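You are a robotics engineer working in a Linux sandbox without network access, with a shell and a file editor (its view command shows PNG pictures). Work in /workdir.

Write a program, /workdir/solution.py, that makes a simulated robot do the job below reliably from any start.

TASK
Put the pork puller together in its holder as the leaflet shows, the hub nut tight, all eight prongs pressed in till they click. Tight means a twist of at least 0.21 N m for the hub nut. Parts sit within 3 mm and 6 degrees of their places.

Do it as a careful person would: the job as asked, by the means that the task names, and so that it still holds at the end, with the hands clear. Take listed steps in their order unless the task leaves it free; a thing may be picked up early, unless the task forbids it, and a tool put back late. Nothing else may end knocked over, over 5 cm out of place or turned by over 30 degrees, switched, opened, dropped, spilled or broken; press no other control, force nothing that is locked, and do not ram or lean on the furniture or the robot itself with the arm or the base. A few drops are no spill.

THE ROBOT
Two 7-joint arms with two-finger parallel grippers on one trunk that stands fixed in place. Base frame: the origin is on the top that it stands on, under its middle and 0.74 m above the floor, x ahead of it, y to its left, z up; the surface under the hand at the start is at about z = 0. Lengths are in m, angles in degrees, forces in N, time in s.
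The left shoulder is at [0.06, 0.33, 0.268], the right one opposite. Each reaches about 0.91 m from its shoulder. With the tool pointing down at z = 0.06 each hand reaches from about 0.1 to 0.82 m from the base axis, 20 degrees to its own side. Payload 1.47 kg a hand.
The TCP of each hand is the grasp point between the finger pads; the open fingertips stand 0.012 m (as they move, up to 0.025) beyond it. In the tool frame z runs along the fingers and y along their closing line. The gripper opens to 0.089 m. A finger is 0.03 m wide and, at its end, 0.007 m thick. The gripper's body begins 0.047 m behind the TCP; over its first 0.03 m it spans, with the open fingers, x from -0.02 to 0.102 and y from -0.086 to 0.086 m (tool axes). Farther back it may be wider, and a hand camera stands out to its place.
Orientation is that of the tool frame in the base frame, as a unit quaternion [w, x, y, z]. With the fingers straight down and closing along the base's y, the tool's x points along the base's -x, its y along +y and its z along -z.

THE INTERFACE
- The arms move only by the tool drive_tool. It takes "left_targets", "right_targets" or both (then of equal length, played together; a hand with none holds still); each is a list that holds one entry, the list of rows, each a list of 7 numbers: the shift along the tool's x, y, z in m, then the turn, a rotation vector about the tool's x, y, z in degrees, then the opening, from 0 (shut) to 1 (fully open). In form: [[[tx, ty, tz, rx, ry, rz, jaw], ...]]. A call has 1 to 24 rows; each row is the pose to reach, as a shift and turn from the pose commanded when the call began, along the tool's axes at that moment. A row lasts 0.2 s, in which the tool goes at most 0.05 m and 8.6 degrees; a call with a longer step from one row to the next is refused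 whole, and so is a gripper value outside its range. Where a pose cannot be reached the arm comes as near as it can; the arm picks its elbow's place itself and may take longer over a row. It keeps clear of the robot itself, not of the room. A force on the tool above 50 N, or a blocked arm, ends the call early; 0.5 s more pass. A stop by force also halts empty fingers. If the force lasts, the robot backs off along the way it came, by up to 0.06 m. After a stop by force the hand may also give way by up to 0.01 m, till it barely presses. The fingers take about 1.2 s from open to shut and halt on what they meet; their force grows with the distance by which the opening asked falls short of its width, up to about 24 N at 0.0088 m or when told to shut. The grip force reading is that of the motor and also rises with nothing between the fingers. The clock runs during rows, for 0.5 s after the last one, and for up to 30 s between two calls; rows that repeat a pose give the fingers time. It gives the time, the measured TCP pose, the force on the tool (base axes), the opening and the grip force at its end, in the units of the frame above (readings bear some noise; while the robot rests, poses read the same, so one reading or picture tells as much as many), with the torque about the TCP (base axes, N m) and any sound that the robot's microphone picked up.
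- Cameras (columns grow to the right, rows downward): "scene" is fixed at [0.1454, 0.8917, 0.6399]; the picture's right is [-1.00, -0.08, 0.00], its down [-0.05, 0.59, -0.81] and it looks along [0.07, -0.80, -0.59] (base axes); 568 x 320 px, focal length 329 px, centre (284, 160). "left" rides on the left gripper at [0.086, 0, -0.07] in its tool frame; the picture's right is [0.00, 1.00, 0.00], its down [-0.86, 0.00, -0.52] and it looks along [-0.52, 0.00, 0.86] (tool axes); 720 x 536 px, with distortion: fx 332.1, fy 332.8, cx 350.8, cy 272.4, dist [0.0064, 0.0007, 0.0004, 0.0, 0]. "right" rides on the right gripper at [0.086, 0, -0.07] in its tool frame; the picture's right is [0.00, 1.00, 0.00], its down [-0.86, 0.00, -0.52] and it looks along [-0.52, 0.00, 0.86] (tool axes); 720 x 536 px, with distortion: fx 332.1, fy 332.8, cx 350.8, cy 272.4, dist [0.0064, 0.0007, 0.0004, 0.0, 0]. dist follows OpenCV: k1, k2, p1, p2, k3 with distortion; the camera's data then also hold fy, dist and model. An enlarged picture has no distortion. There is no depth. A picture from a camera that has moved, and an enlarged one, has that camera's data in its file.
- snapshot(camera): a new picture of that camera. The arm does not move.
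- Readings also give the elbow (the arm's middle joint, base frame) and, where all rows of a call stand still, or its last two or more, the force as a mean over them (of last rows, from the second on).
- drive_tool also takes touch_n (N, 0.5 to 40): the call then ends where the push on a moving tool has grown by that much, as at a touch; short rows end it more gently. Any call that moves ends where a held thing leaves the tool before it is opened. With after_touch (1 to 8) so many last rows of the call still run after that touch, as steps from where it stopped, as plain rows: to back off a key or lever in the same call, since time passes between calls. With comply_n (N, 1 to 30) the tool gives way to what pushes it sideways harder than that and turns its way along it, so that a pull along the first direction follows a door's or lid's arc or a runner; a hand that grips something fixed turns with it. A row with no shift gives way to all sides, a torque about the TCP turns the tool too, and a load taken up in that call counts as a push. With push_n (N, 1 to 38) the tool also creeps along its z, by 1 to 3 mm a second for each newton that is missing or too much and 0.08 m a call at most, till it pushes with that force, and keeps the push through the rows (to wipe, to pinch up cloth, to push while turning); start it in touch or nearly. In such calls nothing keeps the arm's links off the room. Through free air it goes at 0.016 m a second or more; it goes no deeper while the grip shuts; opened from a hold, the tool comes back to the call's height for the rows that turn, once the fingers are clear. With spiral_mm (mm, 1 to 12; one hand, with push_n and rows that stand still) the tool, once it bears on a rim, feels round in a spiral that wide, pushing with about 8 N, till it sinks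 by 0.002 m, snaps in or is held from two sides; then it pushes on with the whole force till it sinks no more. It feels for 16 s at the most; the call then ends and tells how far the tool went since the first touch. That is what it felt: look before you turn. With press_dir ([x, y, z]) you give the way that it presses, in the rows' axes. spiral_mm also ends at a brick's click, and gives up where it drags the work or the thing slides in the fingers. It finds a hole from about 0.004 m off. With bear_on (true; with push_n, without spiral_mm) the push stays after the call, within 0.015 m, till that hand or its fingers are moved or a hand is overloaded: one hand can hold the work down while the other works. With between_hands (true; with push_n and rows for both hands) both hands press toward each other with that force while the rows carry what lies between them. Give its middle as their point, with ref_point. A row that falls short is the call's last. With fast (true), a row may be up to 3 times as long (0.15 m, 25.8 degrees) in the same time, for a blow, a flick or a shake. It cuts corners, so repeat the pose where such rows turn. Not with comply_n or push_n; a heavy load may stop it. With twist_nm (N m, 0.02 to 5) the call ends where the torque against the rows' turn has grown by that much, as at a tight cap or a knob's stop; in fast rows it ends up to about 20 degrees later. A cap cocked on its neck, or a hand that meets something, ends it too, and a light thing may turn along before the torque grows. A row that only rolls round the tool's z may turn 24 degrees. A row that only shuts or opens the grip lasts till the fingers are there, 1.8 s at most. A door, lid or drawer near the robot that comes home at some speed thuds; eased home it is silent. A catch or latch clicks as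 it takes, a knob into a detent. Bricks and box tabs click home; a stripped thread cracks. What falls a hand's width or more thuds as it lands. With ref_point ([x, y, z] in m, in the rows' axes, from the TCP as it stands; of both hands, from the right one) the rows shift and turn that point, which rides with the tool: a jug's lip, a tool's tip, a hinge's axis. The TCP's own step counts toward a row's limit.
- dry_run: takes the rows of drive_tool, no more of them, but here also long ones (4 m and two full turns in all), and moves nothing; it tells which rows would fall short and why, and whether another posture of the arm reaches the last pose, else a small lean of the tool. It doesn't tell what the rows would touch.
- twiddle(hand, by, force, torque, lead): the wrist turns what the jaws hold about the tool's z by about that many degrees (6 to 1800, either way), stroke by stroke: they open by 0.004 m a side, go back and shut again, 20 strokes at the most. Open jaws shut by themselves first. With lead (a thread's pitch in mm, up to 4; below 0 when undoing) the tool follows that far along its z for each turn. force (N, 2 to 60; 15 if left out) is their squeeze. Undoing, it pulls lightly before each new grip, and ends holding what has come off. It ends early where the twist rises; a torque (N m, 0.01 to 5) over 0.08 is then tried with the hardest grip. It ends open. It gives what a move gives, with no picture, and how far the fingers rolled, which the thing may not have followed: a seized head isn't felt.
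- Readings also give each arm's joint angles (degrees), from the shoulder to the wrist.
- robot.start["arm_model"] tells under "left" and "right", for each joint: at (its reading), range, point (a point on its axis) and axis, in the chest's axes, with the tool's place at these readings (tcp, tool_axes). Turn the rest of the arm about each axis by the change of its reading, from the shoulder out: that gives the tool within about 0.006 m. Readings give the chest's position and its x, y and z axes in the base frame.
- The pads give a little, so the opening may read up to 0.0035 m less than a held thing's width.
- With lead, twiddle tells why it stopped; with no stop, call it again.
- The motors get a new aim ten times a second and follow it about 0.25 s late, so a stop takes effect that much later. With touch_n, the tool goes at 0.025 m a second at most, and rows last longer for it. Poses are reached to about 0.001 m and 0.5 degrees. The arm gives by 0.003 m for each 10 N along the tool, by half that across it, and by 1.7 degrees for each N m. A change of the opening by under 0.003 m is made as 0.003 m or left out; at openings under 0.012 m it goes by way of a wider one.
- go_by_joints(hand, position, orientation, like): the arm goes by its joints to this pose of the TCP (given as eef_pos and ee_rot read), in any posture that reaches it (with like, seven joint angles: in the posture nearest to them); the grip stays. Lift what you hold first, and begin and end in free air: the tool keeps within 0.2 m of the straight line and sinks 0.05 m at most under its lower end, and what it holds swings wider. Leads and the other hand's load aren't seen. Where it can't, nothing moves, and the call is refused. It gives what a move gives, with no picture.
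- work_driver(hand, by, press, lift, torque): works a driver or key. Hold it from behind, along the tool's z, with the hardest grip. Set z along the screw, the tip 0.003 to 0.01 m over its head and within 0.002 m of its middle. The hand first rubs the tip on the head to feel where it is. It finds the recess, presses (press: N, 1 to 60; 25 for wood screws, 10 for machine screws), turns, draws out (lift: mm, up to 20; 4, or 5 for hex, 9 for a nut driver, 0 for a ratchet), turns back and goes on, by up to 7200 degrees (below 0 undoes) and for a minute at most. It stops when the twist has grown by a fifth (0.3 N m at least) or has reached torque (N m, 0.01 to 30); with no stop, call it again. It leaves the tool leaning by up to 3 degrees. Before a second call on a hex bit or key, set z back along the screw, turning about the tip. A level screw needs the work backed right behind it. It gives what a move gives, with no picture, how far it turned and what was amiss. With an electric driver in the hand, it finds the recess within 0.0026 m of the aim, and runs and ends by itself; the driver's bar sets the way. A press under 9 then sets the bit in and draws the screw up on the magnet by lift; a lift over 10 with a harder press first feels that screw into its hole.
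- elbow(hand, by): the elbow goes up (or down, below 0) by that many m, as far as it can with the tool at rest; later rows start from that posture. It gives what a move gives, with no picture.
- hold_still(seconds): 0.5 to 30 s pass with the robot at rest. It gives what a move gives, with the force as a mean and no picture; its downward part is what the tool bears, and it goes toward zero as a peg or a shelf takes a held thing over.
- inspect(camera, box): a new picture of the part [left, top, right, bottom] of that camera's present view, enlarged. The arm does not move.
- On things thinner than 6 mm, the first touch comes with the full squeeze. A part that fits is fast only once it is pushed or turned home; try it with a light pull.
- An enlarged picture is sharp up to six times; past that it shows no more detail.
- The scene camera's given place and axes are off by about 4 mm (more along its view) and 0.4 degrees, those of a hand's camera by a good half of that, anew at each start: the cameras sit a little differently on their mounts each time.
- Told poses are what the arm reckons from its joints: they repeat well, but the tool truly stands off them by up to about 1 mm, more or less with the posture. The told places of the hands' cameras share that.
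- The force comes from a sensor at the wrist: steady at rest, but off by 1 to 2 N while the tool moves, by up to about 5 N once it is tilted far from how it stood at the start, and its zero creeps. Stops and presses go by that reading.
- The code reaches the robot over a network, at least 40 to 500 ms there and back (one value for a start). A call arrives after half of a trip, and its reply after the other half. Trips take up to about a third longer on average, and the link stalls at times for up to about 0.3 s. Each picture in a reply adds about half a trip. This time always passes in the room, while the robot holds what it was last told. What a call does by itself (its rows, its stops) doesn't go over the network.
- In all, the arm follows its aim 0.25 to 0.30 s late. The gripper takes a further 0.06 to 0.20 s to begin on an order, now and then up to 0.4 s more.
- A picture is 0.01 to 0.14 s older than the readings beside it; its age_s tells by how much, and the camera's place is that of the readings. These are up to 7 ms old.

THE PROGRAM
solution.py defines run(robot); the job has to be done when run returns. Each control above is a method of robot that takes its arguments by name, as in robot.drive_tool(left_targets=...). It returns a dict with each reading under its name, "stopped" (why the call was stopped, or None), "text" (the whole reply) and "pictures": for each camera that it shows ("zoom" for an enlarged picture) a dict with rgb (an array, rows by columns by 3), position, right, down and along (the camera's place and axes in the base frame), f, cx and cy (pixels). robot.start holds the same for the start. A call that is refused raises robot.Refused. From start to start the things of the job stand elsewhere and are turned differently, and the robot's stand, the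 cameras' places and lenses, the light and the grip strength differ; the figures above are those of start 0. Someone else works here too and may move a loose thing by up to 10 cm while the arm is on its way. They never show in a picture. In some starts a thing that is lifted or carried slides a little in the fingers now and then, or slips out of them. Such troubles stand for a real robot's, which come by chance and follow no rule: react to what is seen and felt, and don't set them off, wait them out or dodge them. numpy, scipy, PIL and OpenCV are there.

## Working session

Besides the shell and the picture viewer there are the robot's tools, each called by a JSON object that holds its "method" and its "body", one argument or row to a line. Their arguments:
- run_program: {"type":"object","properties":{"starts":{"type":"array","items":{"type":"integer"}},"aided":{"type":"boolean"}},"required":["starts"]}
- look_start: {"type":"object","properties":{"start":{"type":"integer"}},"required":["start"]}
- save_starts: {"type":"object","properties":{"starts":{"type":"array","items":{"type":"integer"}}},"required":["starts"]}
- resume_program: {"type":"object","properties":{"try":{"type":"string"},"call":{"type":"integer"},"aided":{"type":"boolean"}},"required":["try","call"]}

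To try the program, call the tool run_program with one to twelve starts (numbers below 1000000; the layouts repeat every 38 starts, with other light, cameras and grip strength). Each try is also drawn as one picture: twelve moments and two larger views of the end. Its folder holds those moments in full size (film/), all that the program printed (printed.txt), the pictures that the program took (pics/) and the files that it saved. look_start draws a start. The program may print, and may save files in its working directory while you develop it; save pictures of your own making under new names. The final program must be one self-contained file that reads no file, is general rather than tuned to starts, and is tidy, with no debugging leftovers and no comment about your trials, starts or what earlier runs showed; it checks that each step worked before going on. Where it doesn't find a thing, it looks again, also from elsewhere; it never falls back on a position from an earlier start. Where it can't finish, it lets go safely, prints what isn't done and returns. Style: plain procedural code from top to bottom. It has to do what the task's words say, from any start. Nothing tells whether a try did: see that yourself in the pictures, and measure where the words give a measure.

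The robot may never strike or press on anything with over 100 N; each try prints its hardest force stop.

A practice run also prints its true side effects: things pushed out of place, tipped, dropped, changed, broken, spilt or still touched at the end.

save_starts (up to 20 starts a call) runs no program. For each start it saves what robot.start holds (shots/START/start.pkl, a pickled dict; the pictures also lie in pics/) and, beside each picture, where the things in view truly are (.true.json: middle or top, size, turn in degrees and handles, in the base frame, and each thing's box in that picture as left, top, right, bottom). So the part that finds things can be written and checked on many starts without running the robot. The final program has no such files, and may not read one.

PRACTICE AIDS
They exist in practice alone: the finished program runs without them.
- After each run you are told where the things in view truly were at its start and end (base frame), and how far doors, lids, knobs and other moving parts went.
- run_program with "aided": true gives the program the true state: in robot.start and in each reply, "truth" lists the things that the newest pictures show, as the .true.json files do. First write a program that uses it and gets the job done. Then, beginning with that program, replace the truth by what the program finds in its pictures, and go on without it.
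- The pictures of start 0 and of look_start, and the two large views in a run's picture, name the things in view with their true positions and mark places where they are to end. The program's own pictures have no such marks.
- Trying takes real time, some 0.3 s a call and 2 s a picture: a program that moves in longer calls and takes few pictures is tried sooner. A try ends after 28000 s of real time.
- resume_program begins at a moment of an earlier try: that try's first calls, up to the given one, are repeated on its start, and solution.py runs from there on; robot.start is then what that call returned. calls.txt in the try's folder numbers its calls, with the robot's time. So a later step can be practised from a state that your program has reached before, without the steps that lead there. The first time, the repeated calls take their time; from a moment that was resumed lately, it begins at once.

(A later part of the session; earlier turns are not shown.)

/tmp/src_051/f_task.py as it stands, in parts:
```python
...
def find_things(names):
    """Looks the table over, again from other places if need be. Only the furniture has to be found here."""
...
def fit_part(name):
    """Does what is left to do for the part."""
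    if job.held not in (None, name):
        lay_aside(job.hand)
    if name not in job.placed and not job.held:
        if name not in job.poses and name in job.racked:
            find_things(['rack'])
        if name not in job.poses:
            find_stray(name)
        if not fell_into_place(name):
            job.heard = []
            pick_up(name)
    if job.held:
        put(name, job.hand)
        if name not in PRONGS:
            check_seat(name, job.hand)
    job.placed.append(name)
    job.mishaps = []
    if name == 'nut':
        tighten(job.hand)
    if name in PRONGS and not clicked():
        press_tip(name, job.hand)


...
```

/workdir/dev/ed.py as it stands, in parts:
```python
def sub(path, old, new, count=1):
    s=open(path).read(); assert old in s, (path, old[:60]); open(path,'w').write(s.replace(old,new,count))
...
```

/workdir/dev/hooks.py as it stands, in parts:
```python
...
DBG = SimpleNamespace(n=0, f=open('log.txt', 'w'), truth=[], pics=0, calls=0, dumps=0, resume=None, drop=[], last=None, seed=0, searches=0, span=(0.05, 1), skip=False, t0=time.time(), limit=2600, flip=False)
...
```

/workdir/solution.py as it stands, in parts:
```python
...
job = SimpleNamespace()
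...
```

{"method": "run_program", "body": {
  "starts": [409,385,401,380,397,387,390,392,416,384,408,381]
}}

```text
start 409: the program ran to its end; ended at 969 s after 498 calls; force stops 0; side effects: none; picture: runs/051_start409/film.png
truly, at the start (base frame, m): drive shaft middle [0.405, -0.044, 0.092], turned -103.0 degrees; splash guard middle [0.465, 0.459, 0.011], turned 18.0 degrees; spacer sleeve middle [0.155, 0.271, 0.018], turned 90.0 degrees; hub nut middle [0.438, 0.249, 0.009], turned -86.0 degrees; long prong middle [0.42, -0.114, 0.054], turned -103.0 degrees; long prong middle [0.409, -0.16, 0.054], turned -103.0 degrees; long prong middle [0.398, -0.207, 0.054], turned -103.0 degrees; long prong middle [0.388, -0.254, 0.054], turned -103.0 degrees; short prong middle [0.361, -0.1, 0.043], turned -103.0 degrees; short prong middle [0.351, -0.147, 0.043], turned -103.0 degrees; short prong middle [0.34, -0.194, 0.043], turned -103.0 degrees; short prong middle [0.329, -0.241, 0.043], turned -103.0 degrees; leaflet middle [0.616, 0.086, 0.133], turned -95.0 degrees; drying rack middle [0.382, -0.144, 0.022], turned -103.0 degrees
truly, at the end (base frame, m): drive shaft middle [0.27, 0.15, 0.094], turned -89.0 degrees; splash guard middle [0.27, 0.15, 0.085], turned 23.0 degrees; spacer sleeve middle [0.27, 0.15, 0.114], turned -22.0 degrees; prong disc middle [0.27, 0.15, 0.144], turned 91.0 degrees; hub nut middle [0.27, 0.15, 0.165], turned -103.0 degrees; long prong middle [0.326, 0.151, 0.177], turned -44.0 degrees; long prong middle [0.269, 0.206, 0.177], turned -47.0 degrees; long prong middle [0.214, 0.15, 0.177], turned -128.0 degrees; long prong middle [0.271, 0.095, 0.177], turned 17.0 degrees; short prong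 middle [0.297, 0.179, 0.166], turned -168.0 degrees; short prong middle [0.242, 0.178, 0.166], turned -135.0 degrees; short prong middle [0.243, 0.122, 0.166], turned -44.0 degrees; short prong middle [0.298, 0.123, 0.166], turned 46.0 degrees
Setback: the sleeve slipped out of the fingers
The pork puller is together: nut tight, eight prongs clicked in.

start 385: the program ran to its end; ended at 772 s after 425 calls; force stops 0; side effects: none; picture: runs/051_start385/film.png
truly, at the start (base frame, m): drive shaft middle [0.208, -0.393, 0.092], turned -96.0 degrees; splash guard middle [0.166, -0.044, 0.011], turned -77.0 degrees; spacer sleeve middle [0.378, -0.294, 0.018], turned 169.0 degrees; prong disc middle [0.594, 0.042, 0.012], turned 98.0 degrees; hub nut middle [0.334, -0.006, 0.009], turned 40.0 degrees; long prong middle [0.231, -0.461, 0.054], turned -96.0 degrees; long prong middle [0.225, -0.509, 0.054], turned -96.0 degrees; long prong middle [0.22, -0.557, 0.054], turned -96.0 degrees; long prong middle [0.214, -0.604, 0.054], turned -96.0 degrees; short prong middle [0.171, -0.454, 0.043], turned -96.0 degrees; short prong middle [0.166, -0.502, 0.043], turned -96.0 degrees; short prong middle [0.16, -0.55, 0.043], turned -96.0 degrees; short prong middle [0.155, -0.597, 0.043], turned -96.0 degrees; drying rack middle [0.197, -0.495, 0.022], turned -96.0 degrees
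truly, at the end (base frame, m): drive shaft middle [0.27, -0.25, 0.094], turned 0.0 degrees; splash guard middle [0.27, -0.25, 0.085], turned -106.0 degrees; spacer sleeve middle [0.27, -0.25, 0.114], turned 171.0 degrees; prong disc middle [0.27, -0.25, 0.144], turned 90.0 degrees; hub nut middle [0.27, -0.25, 0.165], turned 20.0 degrees; long prong middle [0.326, -0.25, 0.177], turned 45.0 degrees; long prong middle [0.27, -0.194, 0.177], turned 75.0 degrees; long prong middle [0.214, -0.25, 0.177], turned -14.0 degrees; long prong middle [0.27, -0.306, 0.177], turned 75.0 degrees; short prong middle [0.298, -0.222, 0.166], turned -34.0 degrees; short prong middle [0.243, -0.222, 0.166], turned -122.0 degrees; short prong middle [0.242, -0.277, 0.166], turned -44.0 degrees; short prong middle [0.298, -0.277, 0.166], turned -136.0 degrees; peg board middle [0.325, 0.775, 0.015], turned -90.0 degrees; drying rack middle [0.197, -0.495, 0.022], turned -96.0 degrees; leaflet middle [0.512, -0.347, 0.133], turned -90.0 degrees
The pork puller is together: nut tight, eight prongs clicked in.

start 401: the program ran to its end; ended at 907 s after 424 calls; force stops 0; side effects: none; picture: runs/051_start401/film.png
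truly, at the start (base frame, m): drive shaft middle [0.208, 0.09, 0.092], turned -109.0 degrees; splash guard middle [0.305, 0.453, 0.011], turned 7.0 degrees; spacer sleeve middle [0.099, 0.427, 0.018], turned -145.0 degrees; prong disc middle [0.291, 0.684, 0.012], turned -93.0 degrees; hub nut middle [0.432, 0.615, 0.009], turned 82.0 degrees; long prong middle [0.216, 0.019, 0.054], turned -109.0 degrees; long prong middle [0.201, -0.027, 0.054], turned -109.0 degrees; long prong middle [0.185, -0.072, 0.054], turned -109.0 degrees; long prong middle [0.17, -0.118, 0.054], turned -109.0 degrees; leaflet middle [0.597, 0.227, 0.133], turned -80.0 degrees; drying rack middle [0.175, -0.007, 0.022], turned -109.0 degrees
truly, at the end (base frame, m): drive shaft middle [0.27, 0.25, 0.094], turned 0.0 degrees; splash guard middle [0.27, 0.25, 0.085], turned -67.0 degrees; spacer sleeve middle [0.27, 0.251, 0.114], turned -142.0 degrees; prong disc middle [0.27, 0.251, 0.144], turned 180.0 degrees; hub nut middle [0.27, 0.25, 0.165], turned 68.0 degrees; long prong middle [0.326, 0.25, 0.177], turned 45.0 degrees; long prong middle [0.271, 0.307, 0.177], turned -46.0 degrees; long prong middle [0.214, 0.251, 0.177], turned 36.0 degrees; long prong middle [0.27, 0.195, 0.177], turned -120.0 degrees; short prong middle [0.298, 0.278, 0.166], turned 14.0 degrees; short prong middle [0.243, 0.278, 0.166], turned -136.0 degrees; short prong middle [0.243, 0.223, 0.166], turned -46.0 degrees; short prong middle [0.298, 0.223, 0.166], turned -135.0 degrees
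The pork puller is together: nut tight, eight prongs clicked in.

start 380: the program ran to its end; ended at 908 s after 443 calls; force stops 0; side effects: none; picture: runs/051_start380/film.png
truly, at the start (base frame, m): drive shaft middle [0.304, -0.128, 0.092], turned -105.0 degrees; splash guard middle [0.316, 0.209, 0.011], turned 164.0 degrees; spacer sleeve middle [0.346, 0.391, 0.018], turned 82.0 degrees; prong disc middle [0.205, 0.409, 0.012], turned -109.0 degrees; hub nut middle [0.444, 0.169, 0.009], turned -92.0 degrees; long prong middle [0.316, -0.199, 0.054], turned -105.0 degrees; long prong middle [0.304, -0.245, 0.054], turned -105.0 degrees; long prong middle [0.292, -0.291, 0.054], turned -105.0 degrees; long prong middle [0.28, -0.338, 0.054], turned -105.0 degrees; short prong middle [0.258, -0.183, 0.043], turned -105.0 degrees; short prong middle [0.246, -0.23, 0.043], turned -105.0 degrees; short prong middle [0.234, -0.276, 0.043], turned -105.0 degrees; leaflet middle [0.614, 0.026, 0.133], turned -99.0 degrees; drying rack middle [0.278, -0.227, 0.022], turned -105.0 degrees
truly, at the end (base frame, m): drive shaft middle [0.27, 0.05, 0.094], turned 1.0 degrees; splash guard middle [0.27, 0.05, 0.085], turned 162.0 degrees; spacer sleeve middle [0.27, 0.05, 0.114], turned 83.0 degrees; prong disc middle [0.27, 0.05, 0.144], turned -179.0 degrees; hub nut middle [0.27, 0.05, 0.165], turned -108.0 degrees; long prong middle [0.326, 0.051, 0.177], turned -134.0 degrees; long prong middle [0.269, 0.106, 0.177], turned -104.0 degrees; long prong middle [0.214, 0.049, 0.177], turned -134.0 degrees; long prong middle [0.271, -0.006, 0.177], turned 46.0 degrees; short prong middle [0.297, 0.078, 0.166], turned -166.0 degrees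; short prong middle [0.242, 0.077, 0.166], turned 44.0 degrees; short prong middle [0.243, 0.022, 0.166], turned -29.0 degrees; short prong middle [0.298, 0.023, 0.166], turned -149.0 degrees
The pork puller is together: nut tight, eight prongs clicked in.

start 397: the program ran to its end; ended at 892 s after 427 calls; force stops 0; side effects: none; picture: runs/051_start397/film.png
truly, at the start (base frame, m): drive shaft middle [0.153, 0.012, 0.092], turned -68.0 degrees; splash guard middle [0.223, 0.304, 0.011], turned -72.0 degrees; spacer sleeve middle [0.324, 0.028, 0.018], turned -45.0 degrees; prong disc middle [0.237, 0.514, 0.012], turned 142.0 degrees; hub nut middle [0.452, 0.325, 0.009], turned -8.0 degrees; long prong middle [0.205, -0.037, 0.054], turned -68.0 degrees; long prong middle [0.223, -0.081, 0.054], turned -68.0 degrees; long prong middle [0.241, -0.126, 0.054], turned -68.0 degrees; long prong middle [0.259, -0.17, 0.054], turned -68.0 degrees; short prong middle [0.149, -0.059, 0.043], turned -68.0 degrees; short prong middle [0.167, -0.104, 0.043], turned -68.0 degrees; short prong middle [0.185, -0.148, 0.043], turned -68.0 degrees; short prong middle [0.203, -0.193, 0.043], turned -68.0 degrees; leaflet middle [0.565, 0.044, 0.133], turned -71.0 degrees
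truly, at the end (base frame, m): drive shaft middle [0.27, 0.15, 0.094], turned -90.0 degrees; splash guard middle [0.27, 0.15, 0.085], turned -67.0 degrees; spacer sleeve middle [0.27, 0.15, 0.114], turned -46.0 degrees; prong disc middle [0.271, 0.15, 0.144], turned 0.0 degrees; hub nut middle [0.27, 0.15, 0.165], turned -160.0 degrees; long prong middle [0.327, 0.15, 0.177], turned -45.0 degrees; long prong middle [0.271, 0.206, 0.177], turned -46.0 degrees; long prong middle [0.215, 0.15, 0.177], turned -134.0 degrees; long prong middle [0.27, 0.094, 0.177], turned 15.0 degrees; short prong middle [0.298, 0.177, 0.166], turned 12.0 degrees; short prong middle [0.243, 0.178, 0.166], turned -134.0 degrees; short prong middle [0.243, 0.123, 0.166], turned 134.0 degrees; short prong middle [0.298, 0.122, 0.166], turned -150.0 degrees
The pork puller is together: nut tight, eight prongs clicked in.

start 387: the program ran to its end; ended at 760 s after 436 calls; force stops 0; side effects: none; picture: runs/051_start387/film.png
truly, at the start (base frame, m): drive shaft middle [0.296, -0.12, 0.092], turned -80.0 degrees; splash guard middle [0.058, 0.163, 0.011], turned -25.0 degrees; spacer sleeve middle [0.318, 0.263, 0.018], turned -55.0 degrees; prong disc middle [0.28, 0.432, 0.012], turned 13.0 degrees; hub nut middle [0.343, 0.142, 0.009], turned 80.0 degrees; long prong middle [0.337, -0.178, 0.054], turned -80.0 degrees; long prong middle [0.345, -0.225, 0.054], turned -80.0 degrees; long prong middle [0.354, -0.273, 0.054], turned -80.0 degrees; long prong middle [0.363, -0.32, 0.054], turned -80.0 degrees; short prong middle [0.278, -0.189, 0.043], turned -80.0 degrees; short prong middle [0.286, -0.236, 0.043], turned -80.0 degrees; short prong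 middle [0.295, -0.283, 0.043], turned -80.0 degrees; short prong middle [0.304, -0.331, 0.043], turned -80.0 degrees; leaflet middle [0.575, 0.04, 0.133], turned -91.0 degrees; drying rack middle [0.314, -0.22, 0.022], turned -80.0 degrees
truly, at the end (base frame, m): drive shaft middle [0.22, 0.0, 0.094], turned 0.0 degrees; splash guard middle [0.22, 0.0, 0.085], turned -26.0 degrees; spacer sleeve middle [0.22, 0.0, 0.114], turned -116.0 degrees; prong disc middle [0.22, 0.0, 0.144], turned -90.0 degrees; hub nut middle [0.22, 0.0, 0.165], turned 61.0 degrees; long prong middle [0.276, 0.0, 0.177], turned -121.0 degrees; long prong middle [0.22, 0.056, 0.177], turned -91.0 degrees; long prong middle [0.164, 0.001, 0.177], turned 30.0 degrees; long prong middle [0.22, -0.056, 0.177], turned 75.0 degrees; short prong middle [0.248, 0.028, 0.166], turned -2.0 degrees; short prong middle [0.192, 0.028, 0.166], turned 43.0 degrees; short prong middle [0.192, -0.027, 0.166], turned -45.0 degrees; short prong middle [0.247, -0.027, 0.166], turned 46.0 degrees
The pork puller is together: nut tight, eight prongs clicked in.

start 390: the program ran to its end; ended at 951 s after 471 calls; force stops 0; side effects: none; picture: runs/051_start390/film.png
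truly, at the start (base frame, m): drive shaft middle [0.242, -0.203, 0.092], turned -94.0 degrees; splash guard middle [0.214, 0.153, 0.011], turned -94.0 degrees; spacer sleeve middle [0.345, 0.165, 0.018], turned -41.0 degrees; prong disc middle [0.221, 0.373, 0.012], turned -110.0 degrees; hub nut middle [0.544, 0.349, 0.009], turned 146.0 degrees; long prong middle [0.267, -0.27, 0.054], turned -94.0 degrees; long prong middle [0.264, -0.318, 0.054], turned -94.0 degrees; long prong middle [0.26, -0.366, 0.054], turned -94.0 degrees; long prong middle [0.256, -0.414, 0.054], turned -94.0 degrees; short prong middle [0.207, -0.266, 0.043], turned -94.0 degrees; short prong middle [0.204, -0.313, 0.043], turned -94.0 degrees; short prong middle [0.2, -0.361, 0.043], turned -94.0 degrees; short prong middle [0.196, -0.409, 0.043], turned -94.0 degrees; leaflet middle [0.537, -0.174, 0.133], turned -105.0 degrees; drying rack middle [0.234, -0.305, 0.022], turned -94.0 degrees
truly, at the end (base frame, m): drive shaft middle [0.27, -0.05, 0.094], turned 0.0 degrees; splash guard middle [0.27, -0.05, 0.085], turned -98.0 degrees; spacer sleeve middle [0.27, -0.05, 0.114], turned -40.0 degrees; prong disc middle [0.27, -0.05, 0.144], turned -179.0 degrees; hub nut middle [0.27, -0.05, 0.165], turned 72.0 degrees; long prong middle [0.326, -0.049, 0.177], turned -119.0 degrees; long prong middle [0.269, 0.006, 0.177], turned -13.0 degrees; long prong middle [0.214, -0.051, 0.177], turned -90.0 degrees; long prong middle [0.27, -0.106, 0.177], turned -58.0 degrees; short prong middle [0.297, -0.022, 0.166], turned -151.0 degrees; short prong middle [0.242, -0.023, 0.166], turned 30.0 degrees; short prong middle [0.242, -0.078, 0.166], turned -13.0 degrees; short prong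 middle [0.298, -0.077, 0.166], turned -30.0 degrees
Setback: the guard is not where it was
The pork puller is together: nut tight, eight prongs clicked in.

start 392: the program ran to its end; ended at 754 s after 429 calls; force stops 0; side effects: none; picture: runs/051_start392/film.png
truly, at the start (base frame, m): drive shaft middle [0.287, -0.329, 0.092], turned -115.0 degrees; splash guard middle [0.258, 0.039, 0.011], turned -102.0 degrees; spacer sleeve middle [0.074, 0.07, 0.018], turned 177.0 degrees; prong disc middle [0.227, 0.271, 0.012], turned -87.0 degrees; hub nut middle [0.387, 0.109, 0.009], turned -52.0 degrees; long prong middle [0.286, -0.4, 0.054], turned -115.0 degrees; long prong middle [0.265, -0.443, 0.054], turned -115.0 degrees; long prong middle [0.245, -0.487, 0.054], turned -115.0 degrees; long prong middle [0.224, -0.53, 0.054], turned -115.0 degrees; short prong middle [0.232, -0.374, 0.043], turned -115.0 degrees; short prong middle [0.211, -0.418, 0.043], turned -115.0 degrees; short prong middle [0.191, -0.461, 0.043], turned -115.0 degrees; short prong middle [0.17, -0.504, 0.043], turned -115.0 degrees; leaflet middle [0.57, -0.032, 0.133], turned -105.0 degrees; drying rack middle [0.243, -0.421, 0.022], turned -115.0 degrees
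truly, at the end (base frame, m): drive shaft middle [0.27, -0.15, 0.094], turned 0.0 degrees; splash guard middle [0.269, -0.15, 0.085], turned -104.0 degrees; spacer sleeve middle [0.27, -0.15, 0.114], turned 177.0 degrees; prong disc middle [0.27, -0.15, 0.144], turned -91.0 degrees; hub nut middle [0.27, -0.15, 0.165], turned -68.0 degrees; long prong middle [0.326, -0.15, 0.177], turned -135.0 degrees; long prong middle [0.27, -0.094, 0.177], turned -45.0 degrees; long prong middle [0.214, -0.149, 0.177], turned 30.0 degrees; long prong middle [0.269, -0.206, 0.177], turned 62.0 degrees; short prong middle [0.298, -0.122, 0.166], turned -48.0 degrees; short prong middle [0.242, -0.122, 0.166], turned 44.0 degrees; short prong middle [0.242, -0.177, 0.166], turned -55.0 degrees; short prong middle [0.297, -0.177, 0.166], turned -151.0 degrees; drying rack middle [0.242, -0.421, 0.022], turned -115.0 degrees; peg board middle [0.325, 0.875, 0.015], turned -90.0 degrees
The pork puller is together: nut tight, eight prongs clicked in.

start 416: the program ran to its end; ended at 986 s after 428 calls; force stops 0; side effects: none; picture: runs/051_start416/film.png
truly, at the start (base frame, m): drive shaft middle [0.171, -0.427, 0.092], turned -78.0 degrees; splash guard middle [0.16, -0.065, 0.011], turned 174.0 degrees; spacer sleeve middle [0.354, -0.063, 0.018], turned 138.0 degrees; prong disc middle [0.357, 0.177, 0.012], turned -118.0 degrees; hub nut middle [0.442, -0.044, 0.009], turned 96.0 degrees; long prong middle [0.214, -0.484, 0.054], turned -78.0 degrees; long prong middle [0.224, -0.531, 0.054], turned -78.0 degrees; long prong middle [0.234, -0.578, 0.054], turned -78.0 degrees; long prong middle [0.245, -0.625, 0.054], turned -78.0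 degrees; short prong middle [0.155, -0.497, 0.043], turned -78.0 degrees; short prong middle [0.166, -0.544, 0.043], turned -78.0 degrees; short prong middle [0.176, -0.591, 0.043], turned -78.0 degrees; short prong middle [0.186, -0.638, 0.043], turned -78.0 degrees; leaflet middle [0.585, -0.254, 0.133], turned -89.0 degrees; drying rack middle [0.193, -0.527, 0.022], turned -78.0 degrees
truly, at the end (base frame, m): drive shaft middle [0.27, -0.25, 0.094], turned 1.0 degrees; splash guard middle [0.27, -0.25, 0.085], turned 144.0 degrees; spacer sleeve middle [0.27, -0.25, 0.114], turned 139.0 degrees; prong disc middle [0.27, -0.25, 0.144], turned -179.0 degrees; hub nut middle [0.27, -0.25, 0.165], turned 78.0 degrees; long prong middle [0.326, -0.249, 0.177], turned -44.0 degrees; long prong middle [0.269, -0.194, 0.177], turned 77.0 degrees; long prong middle [0.214, -0.251, 0.177], turned 46.0 degrees; long prong middle [0.271, -0.306, 0.177], turned 75.0 degrees; short prong middle [0.297, -0.222, 0.166], turned 11.0 degrees; short prong middle [0.242, -0.223, 0.166], turned -135.0 degrees; short prong middle [0.243, -0.278, 0.166], turned -43.0 degrees; short prong middle [0.298, -0.277, 0.166], turned -134.0 degrees; peg board middle [0.325, 0.775, 0.015], turned -90.0 degrees; drying rack middle [0.192, -0.527, 0.022], turned -78.0 degrees
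The pork puller is together: nut tight, eight prongs clicked in.

start 384: the program ran to its end; ended at 1090 s after 517 calls; force stops 0; side effects: none; picture: runs/051_start384/film.png
truly, at the start (base frame, m): drive shaft middle [0.2, -0.414, 0.092], turned -100.0 degrees; splash guard middle [0.181, -0.071, 0.011], turned 22.0 degrees; spacer sleeve middle [0.252, 0.149, 0.018], turned -76.0 degrees; prong disc middle [0.393, 0.155, 0.012], turned -33.0 degrees; hub nut middle [0.426, -0.162, 0.009], turned -122.0 degrees; long prong middle [0.218, -0.483, 0.054], turned -100.0 degrees; long prong middle [0.21, -0.53, 0.054], turned -100.0 degrees; long prong middle [0.202, -0.577, 0.054], turned -100.0 degrees; long prong middle [0.194, -0.625, 0.054], turned -100.0 degrees; short prong middle [0.159, -0.473, 0.043], turned -100.0 degrees; short prong middle [0.151, -0.52, 0.043], turned -100.0 degrees; short prong middle [0.143, -0.567, 0.043], turned -100.0 degrees; short prong middle [0.134, -0.614, 0.043], turned -100.0 degrees; drying rack middle [0.182, -0.515, 0.022], turned -100.0 degrees; leaflet middle [0.606, -0.237, 0.133], turned -97.0 degrees
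truly, at the end (base frame, m): drive shaft middle [0.27, -0.25, 0.094], turned 1.0 degrees; splash guard middle [0.27, -0.25, 0.085], turned -6.0 degrees; spacer sleeve middle [0.27, -0.25, 0.114], turned -75.0 degrees; prong disc middle [0.27, -0.25, 0.144], turned -89.0 degrees; hub nut middle [0.27, -0.25, 0.165], turned -68.0 degrees; long prong middle [0.326, -0.249, 0.177], turned 47.0 degrees; long prong middle [0.269, -0.194, 0.177], turned 76.0 degrees; long prong middle [0.214, -0.251, 0.177], turned 46.0 degrees; long prong middle [0.271, -0.306, 0.177], turned -44.0 degrees; short prong middle [0.297, -0.222, 0.166], turned -29.0 degrees; short prong middle [0.242, -0.223, 0.166], turned 45.0 degrees; short prong middle [0.243, -0.278, 0.166], turned -44.0 degrees; short prong middle [0.298, -0.277, 0.166], turned -133.0 degrees; peg board middle [0.325, 0.775, 0.015], turned -90.0 degrees; drying rack middle [0.182, -0.514, 0.022], turned -100.0 degrees; gear motor middle [0.445, 0.909, 0.063], turned -90.0 degrees
Setback: the nut is not where it was
The pork puller is together: nut tight, eight prongs clicked in.

start 408: the program ran to its end; ended at 773 s after 414 calls; force stops 0; side effects: none; picture: runs/051_start408/film.png
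truly, at the start (base frame, m): drive shaft middle [0.353, -0.35, 0.092], turned -92.0 degrees; splash guard middle [0.226, -0.005, 0.011], turned 119.0 degrees; spacer sleeve middle [0.411, 0.068, 0.018], turned 130.0 degrees; prong disc middle [0.265, 0.228, 0.012], turned 109.0 degrees; hub nut middle [0.333, -0.266, 0.009], turned 177.0 degrees; long prong middle [0.38, -0.416, 0.054], turned -92.0 degrees; long prong middle [0.378, -0.464, 0.054], turned -92.0 degrees; long prong middle [0.376, -0.512, 0.054], turned -92.0 degrees; long prong middle [0.374, -0.56, 0.054], turned -92.0 degrees; short prong middle [0.32, -0.413, 0.043], turned -92.0 degrees; short prong middle [0.318, -0.461, 0.043], turned -92.0 degrees; short prong middle [0.316, -0.509, 0.043], turned -92.0 degrees; short prong middle [0.314, -0.557, 0.043], turned -92.0 degrees; drying rack middle [0.349, -0.452, 0.022], turned -92.0 degrees; leaflet middle [0.535, -0.205, 0.133], turned -86.0 degrees
truly, at the end (base frame, m): drive shaft middle [0.22, -0.2, 0.094], turned 0.0 degrees; splash guard middle [0.219, -0.2, 0.085], turned 117.0 degrees; spacer sleeve middle [0.22, -0.2, 0.114], turned 115.0 degrees; prong disc middle [0.22, -0.2, 0.144], turned -180.0 degrees; hub nut middle [0.22, -0.2, 0.165], turned 177.0 degrees; long prong middle [0.276, -0.2, 0.177], turned -59.0 degrees; long prong middle [0.22, -0.144, 0.177], turned 61.0 degrees; long prong middle [0.164, -0.2, 0.177], turned 45.0 degrees; long prong middle [0.22, -0.256, 0.177], turned 60.0 degrees; short prong middle [0.247, -0.173, 0.166], turned 13.0 degrees; short prong middle [0.192, -0.173, 0.166], turned 45.0 degrees; short prong middle [0.192, -0.228, 0.166], turned -46.0 degrees; short prong middle [0.248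, -0.228, 0.166], turned -135.0 degrees; drying rack middle [0.348, -0.452, 0.022], turned -92.0 degrees; peg board middle [0.275, 0.825, 0.015], turned -90.0 degrees
The pork puller is together: nut tight, eight prongs clicked in.

start 381: the program ran to its end; ended at 939 s after 534 calls; force stops 0; side effects: none; picture: runs/051_start381/film.png
truly, at the start (base frame, m): drive shaft middle [0.14, -0.003, 0.092], turned -78.0 degrees; splash guard middle [0.294, 0.345, 0.011], turned 153.0 degrees; spacer sleeve middle [0.417, 0.599, 0.018], turned 15.0 degrees; prong disc middle [0.214, 0.612, 0.012], turned -180.0 degrees; hub nut middle [0.441, 0.419, 0.009], turned 54.0 degrees; long prong middle [0.183, -0.061, 0.054], turned -78.0 degrees; long prong middle [0.192, -0.108, 0.054], turned -78.0 degrees; long prong middle [0.202, -0.155, 0.054], turned -78.0 degrees; long prong middle [0.211, -0.202, 0.054], turned -78.0 degrees; short prong middle [0.124, -0.073, 0.043], turned -78.0 degrees; short prong middle [0.133, -0.12, 0.043], turned -78.0 degrees; short prong middle [0.143, -0.167, 0.043], turned -78.0 degrees; short prong middle [0.153, -0.214, 0.043], turned -78.0 degrees; leaflet middle [0.592, 0.164, 0.133], turned -89.0 degrees
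truly, at the end (base frame, m): drive shaft middle [0.27, 0.15, 0.094], turned -90.0 degrees; splash guard middle [0.27, 0.15, 0.085], turned 156.0 degrees; spacer sleeve middle [0.27, 0.15, 0.114], turned 16.0 degrees; prong disc middle [0.27, 0.15, 0.144], turned 90.0 degrees; hub nut middle [0.27, 0.15, 0.165], turned 34.0 degrees; long prong middle [0.327, 0.15, 0.177], turned 56.0 degrees; long prong middle [0.27, 0.206, 0.177], turned -44.0 degrees; long prong middle [0.215, 0.149, 0.177], turned -149.0 degrees; long prong middle [0.271, 0.094, 0.177], turned 31.0 degrees; short prong middle [0.298, 0.177, 0.166], turned 0.0 degrees; short prong middle [0.243, 0.177, 0.166], turned -134.0 degrees; short prong middle [0.243, 0.122, 0.166], turned -104.0 degrees; short prong middle [0.298, 0.122, 0.166], turned -148.0 degrees
Setback: the short prong 1 slipped out of the fingers
Setback: the short prong 1 slipped out of the fingers
Setback: the long prong 1 slipped out of the fingers
The pork puller is together: nut tight, eight prongs clicked in.
```

View /workdir/runs/051_start381/film.png

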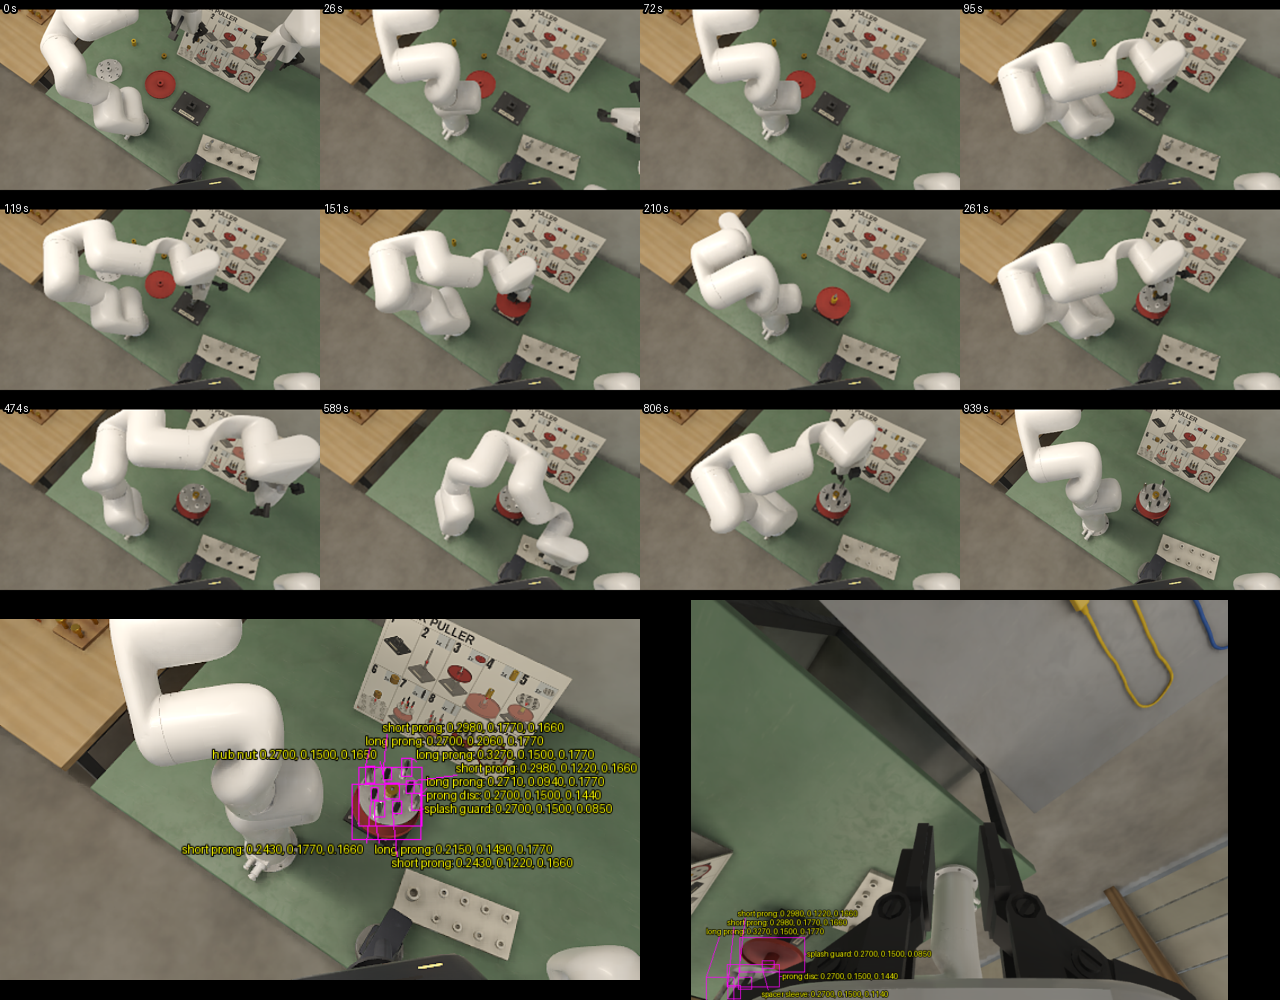

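```bash
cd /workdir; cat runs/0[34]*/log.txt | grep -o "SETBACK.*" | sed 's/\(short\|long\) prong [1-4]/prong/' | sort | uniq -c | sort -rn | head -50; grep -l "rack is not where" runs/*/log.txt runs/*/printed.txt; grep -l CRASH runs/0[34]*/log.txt
```

```text
    302 SETBACK the prong slipped out of the fingers
    198 SETBACK no way to reach the prong
     67 SETBACK the prong is nowhere to be seen
     58 SETBACK the prong is not where it was
     34 SETBACK the fingers did not close on the prong
     31 SETBACK the left hand did not get where it was sent
     24 SETBACK the shaft slipped out of the fingers
     21 SETBACK the left hand has no clear way
     20 SETBACK no way to reach the sleeve
     19 SETBACK the disc is not where it was
     15 SETBACK the guard is nowhere to be seen
     15 SETBACK the disc is nowhere to be seen
     15 SETBACK no way to reach the shaft
     14 SETBACK the prong does not go in
     14 SETBACK the nut slipped out of the fingers
     14 SETBACK the nut does not get tight
     13 SETBACK the sleeve slipped out of the fingers
     12 SETBACK no way to put in the prong
     11 SETBACK the guard slipped out of the fingers
     11 SETBACK the disc slipped out of the fingers
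      8 SETBACK the shaft is nowhere to be seen
      7 SETBACK the shaft is not where it was
      6 SETBACK the sleeve is not where it was
      6 SETBACK the prong needs another grip
      6 SETBACK not found: prong
      5 SETBACK the socket for the prong cannot be made out
      5 SETBACK the prong lies the other way round
      5 SETBACK the guard is not where it was
      5 SETBACK not found: shaft
      4 SETBACK the right hand did not get where it was sent
      4 SETBACK the fingers did not get down to the prong
      3 SETBACK the prong cannot be put in as it is held
      3 SETBACK the nut is not where it was
      3 SETBACK the left camera did not get a good look at the holder
      2 SETBACK the prong slid through the fingers
      1 SETBACK the shaft slid through the fingers
      1 SETBACK the shaft does not go in
      1 SETBACK the shaft cannot be put in as it is held
      1 SETBACK the nut stands upside down
      1 SETBACK the fingers did not get down to the sleeve
      1 SETBACK the fingers did not get down to the disc
```

```bash
cd /workdir; cat > /tmp/e6.py <<'EOF'
exec(open('/workdir/dev/ed.py').read())
sub(F,'''        if name not in job.poses and name in job.racked:
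            find_things(['rack'])
''','''        find_things(['rack'])
''')
EOF
python3 /tmp/e6.py; sh dev/build.sh; cat >> solution.py <<'EOF'
DBG.drop=['guard','sleeve','disc','nut']; DBG.last='nut'; DBG.seed=52; DBG.limit=1900
EOF
grep -n "def fit_part" -A22 src/f_task.py
```

```text
971:def fit_part(name):
972-    """Does what is left to do for the part."""
973-    if job.held not in (None, name):
974-        lay_aside(job.hand)
975-    if name not in job.placed and not job.held:
976-        find_things(['rack'])
977-        if name not in job.poses:
978-            find_stray(name)
979-        if not fell_into_place(name):
980-            job.heard = []
981-            pick_up(name)
982-    if job.held:
983-        put(name, job.hand)
984-        if name not in PRONGS:
985-            check_seat(name, job.hand)
986-    job.placed.append(name)
987-    job.mishaps = []
988-    if name == 'nut':
989-        tighten(job.hand)
990-    if name in PRONGS and not clicked():
991-        press_tip(name, job.hand)
992-
993-
```

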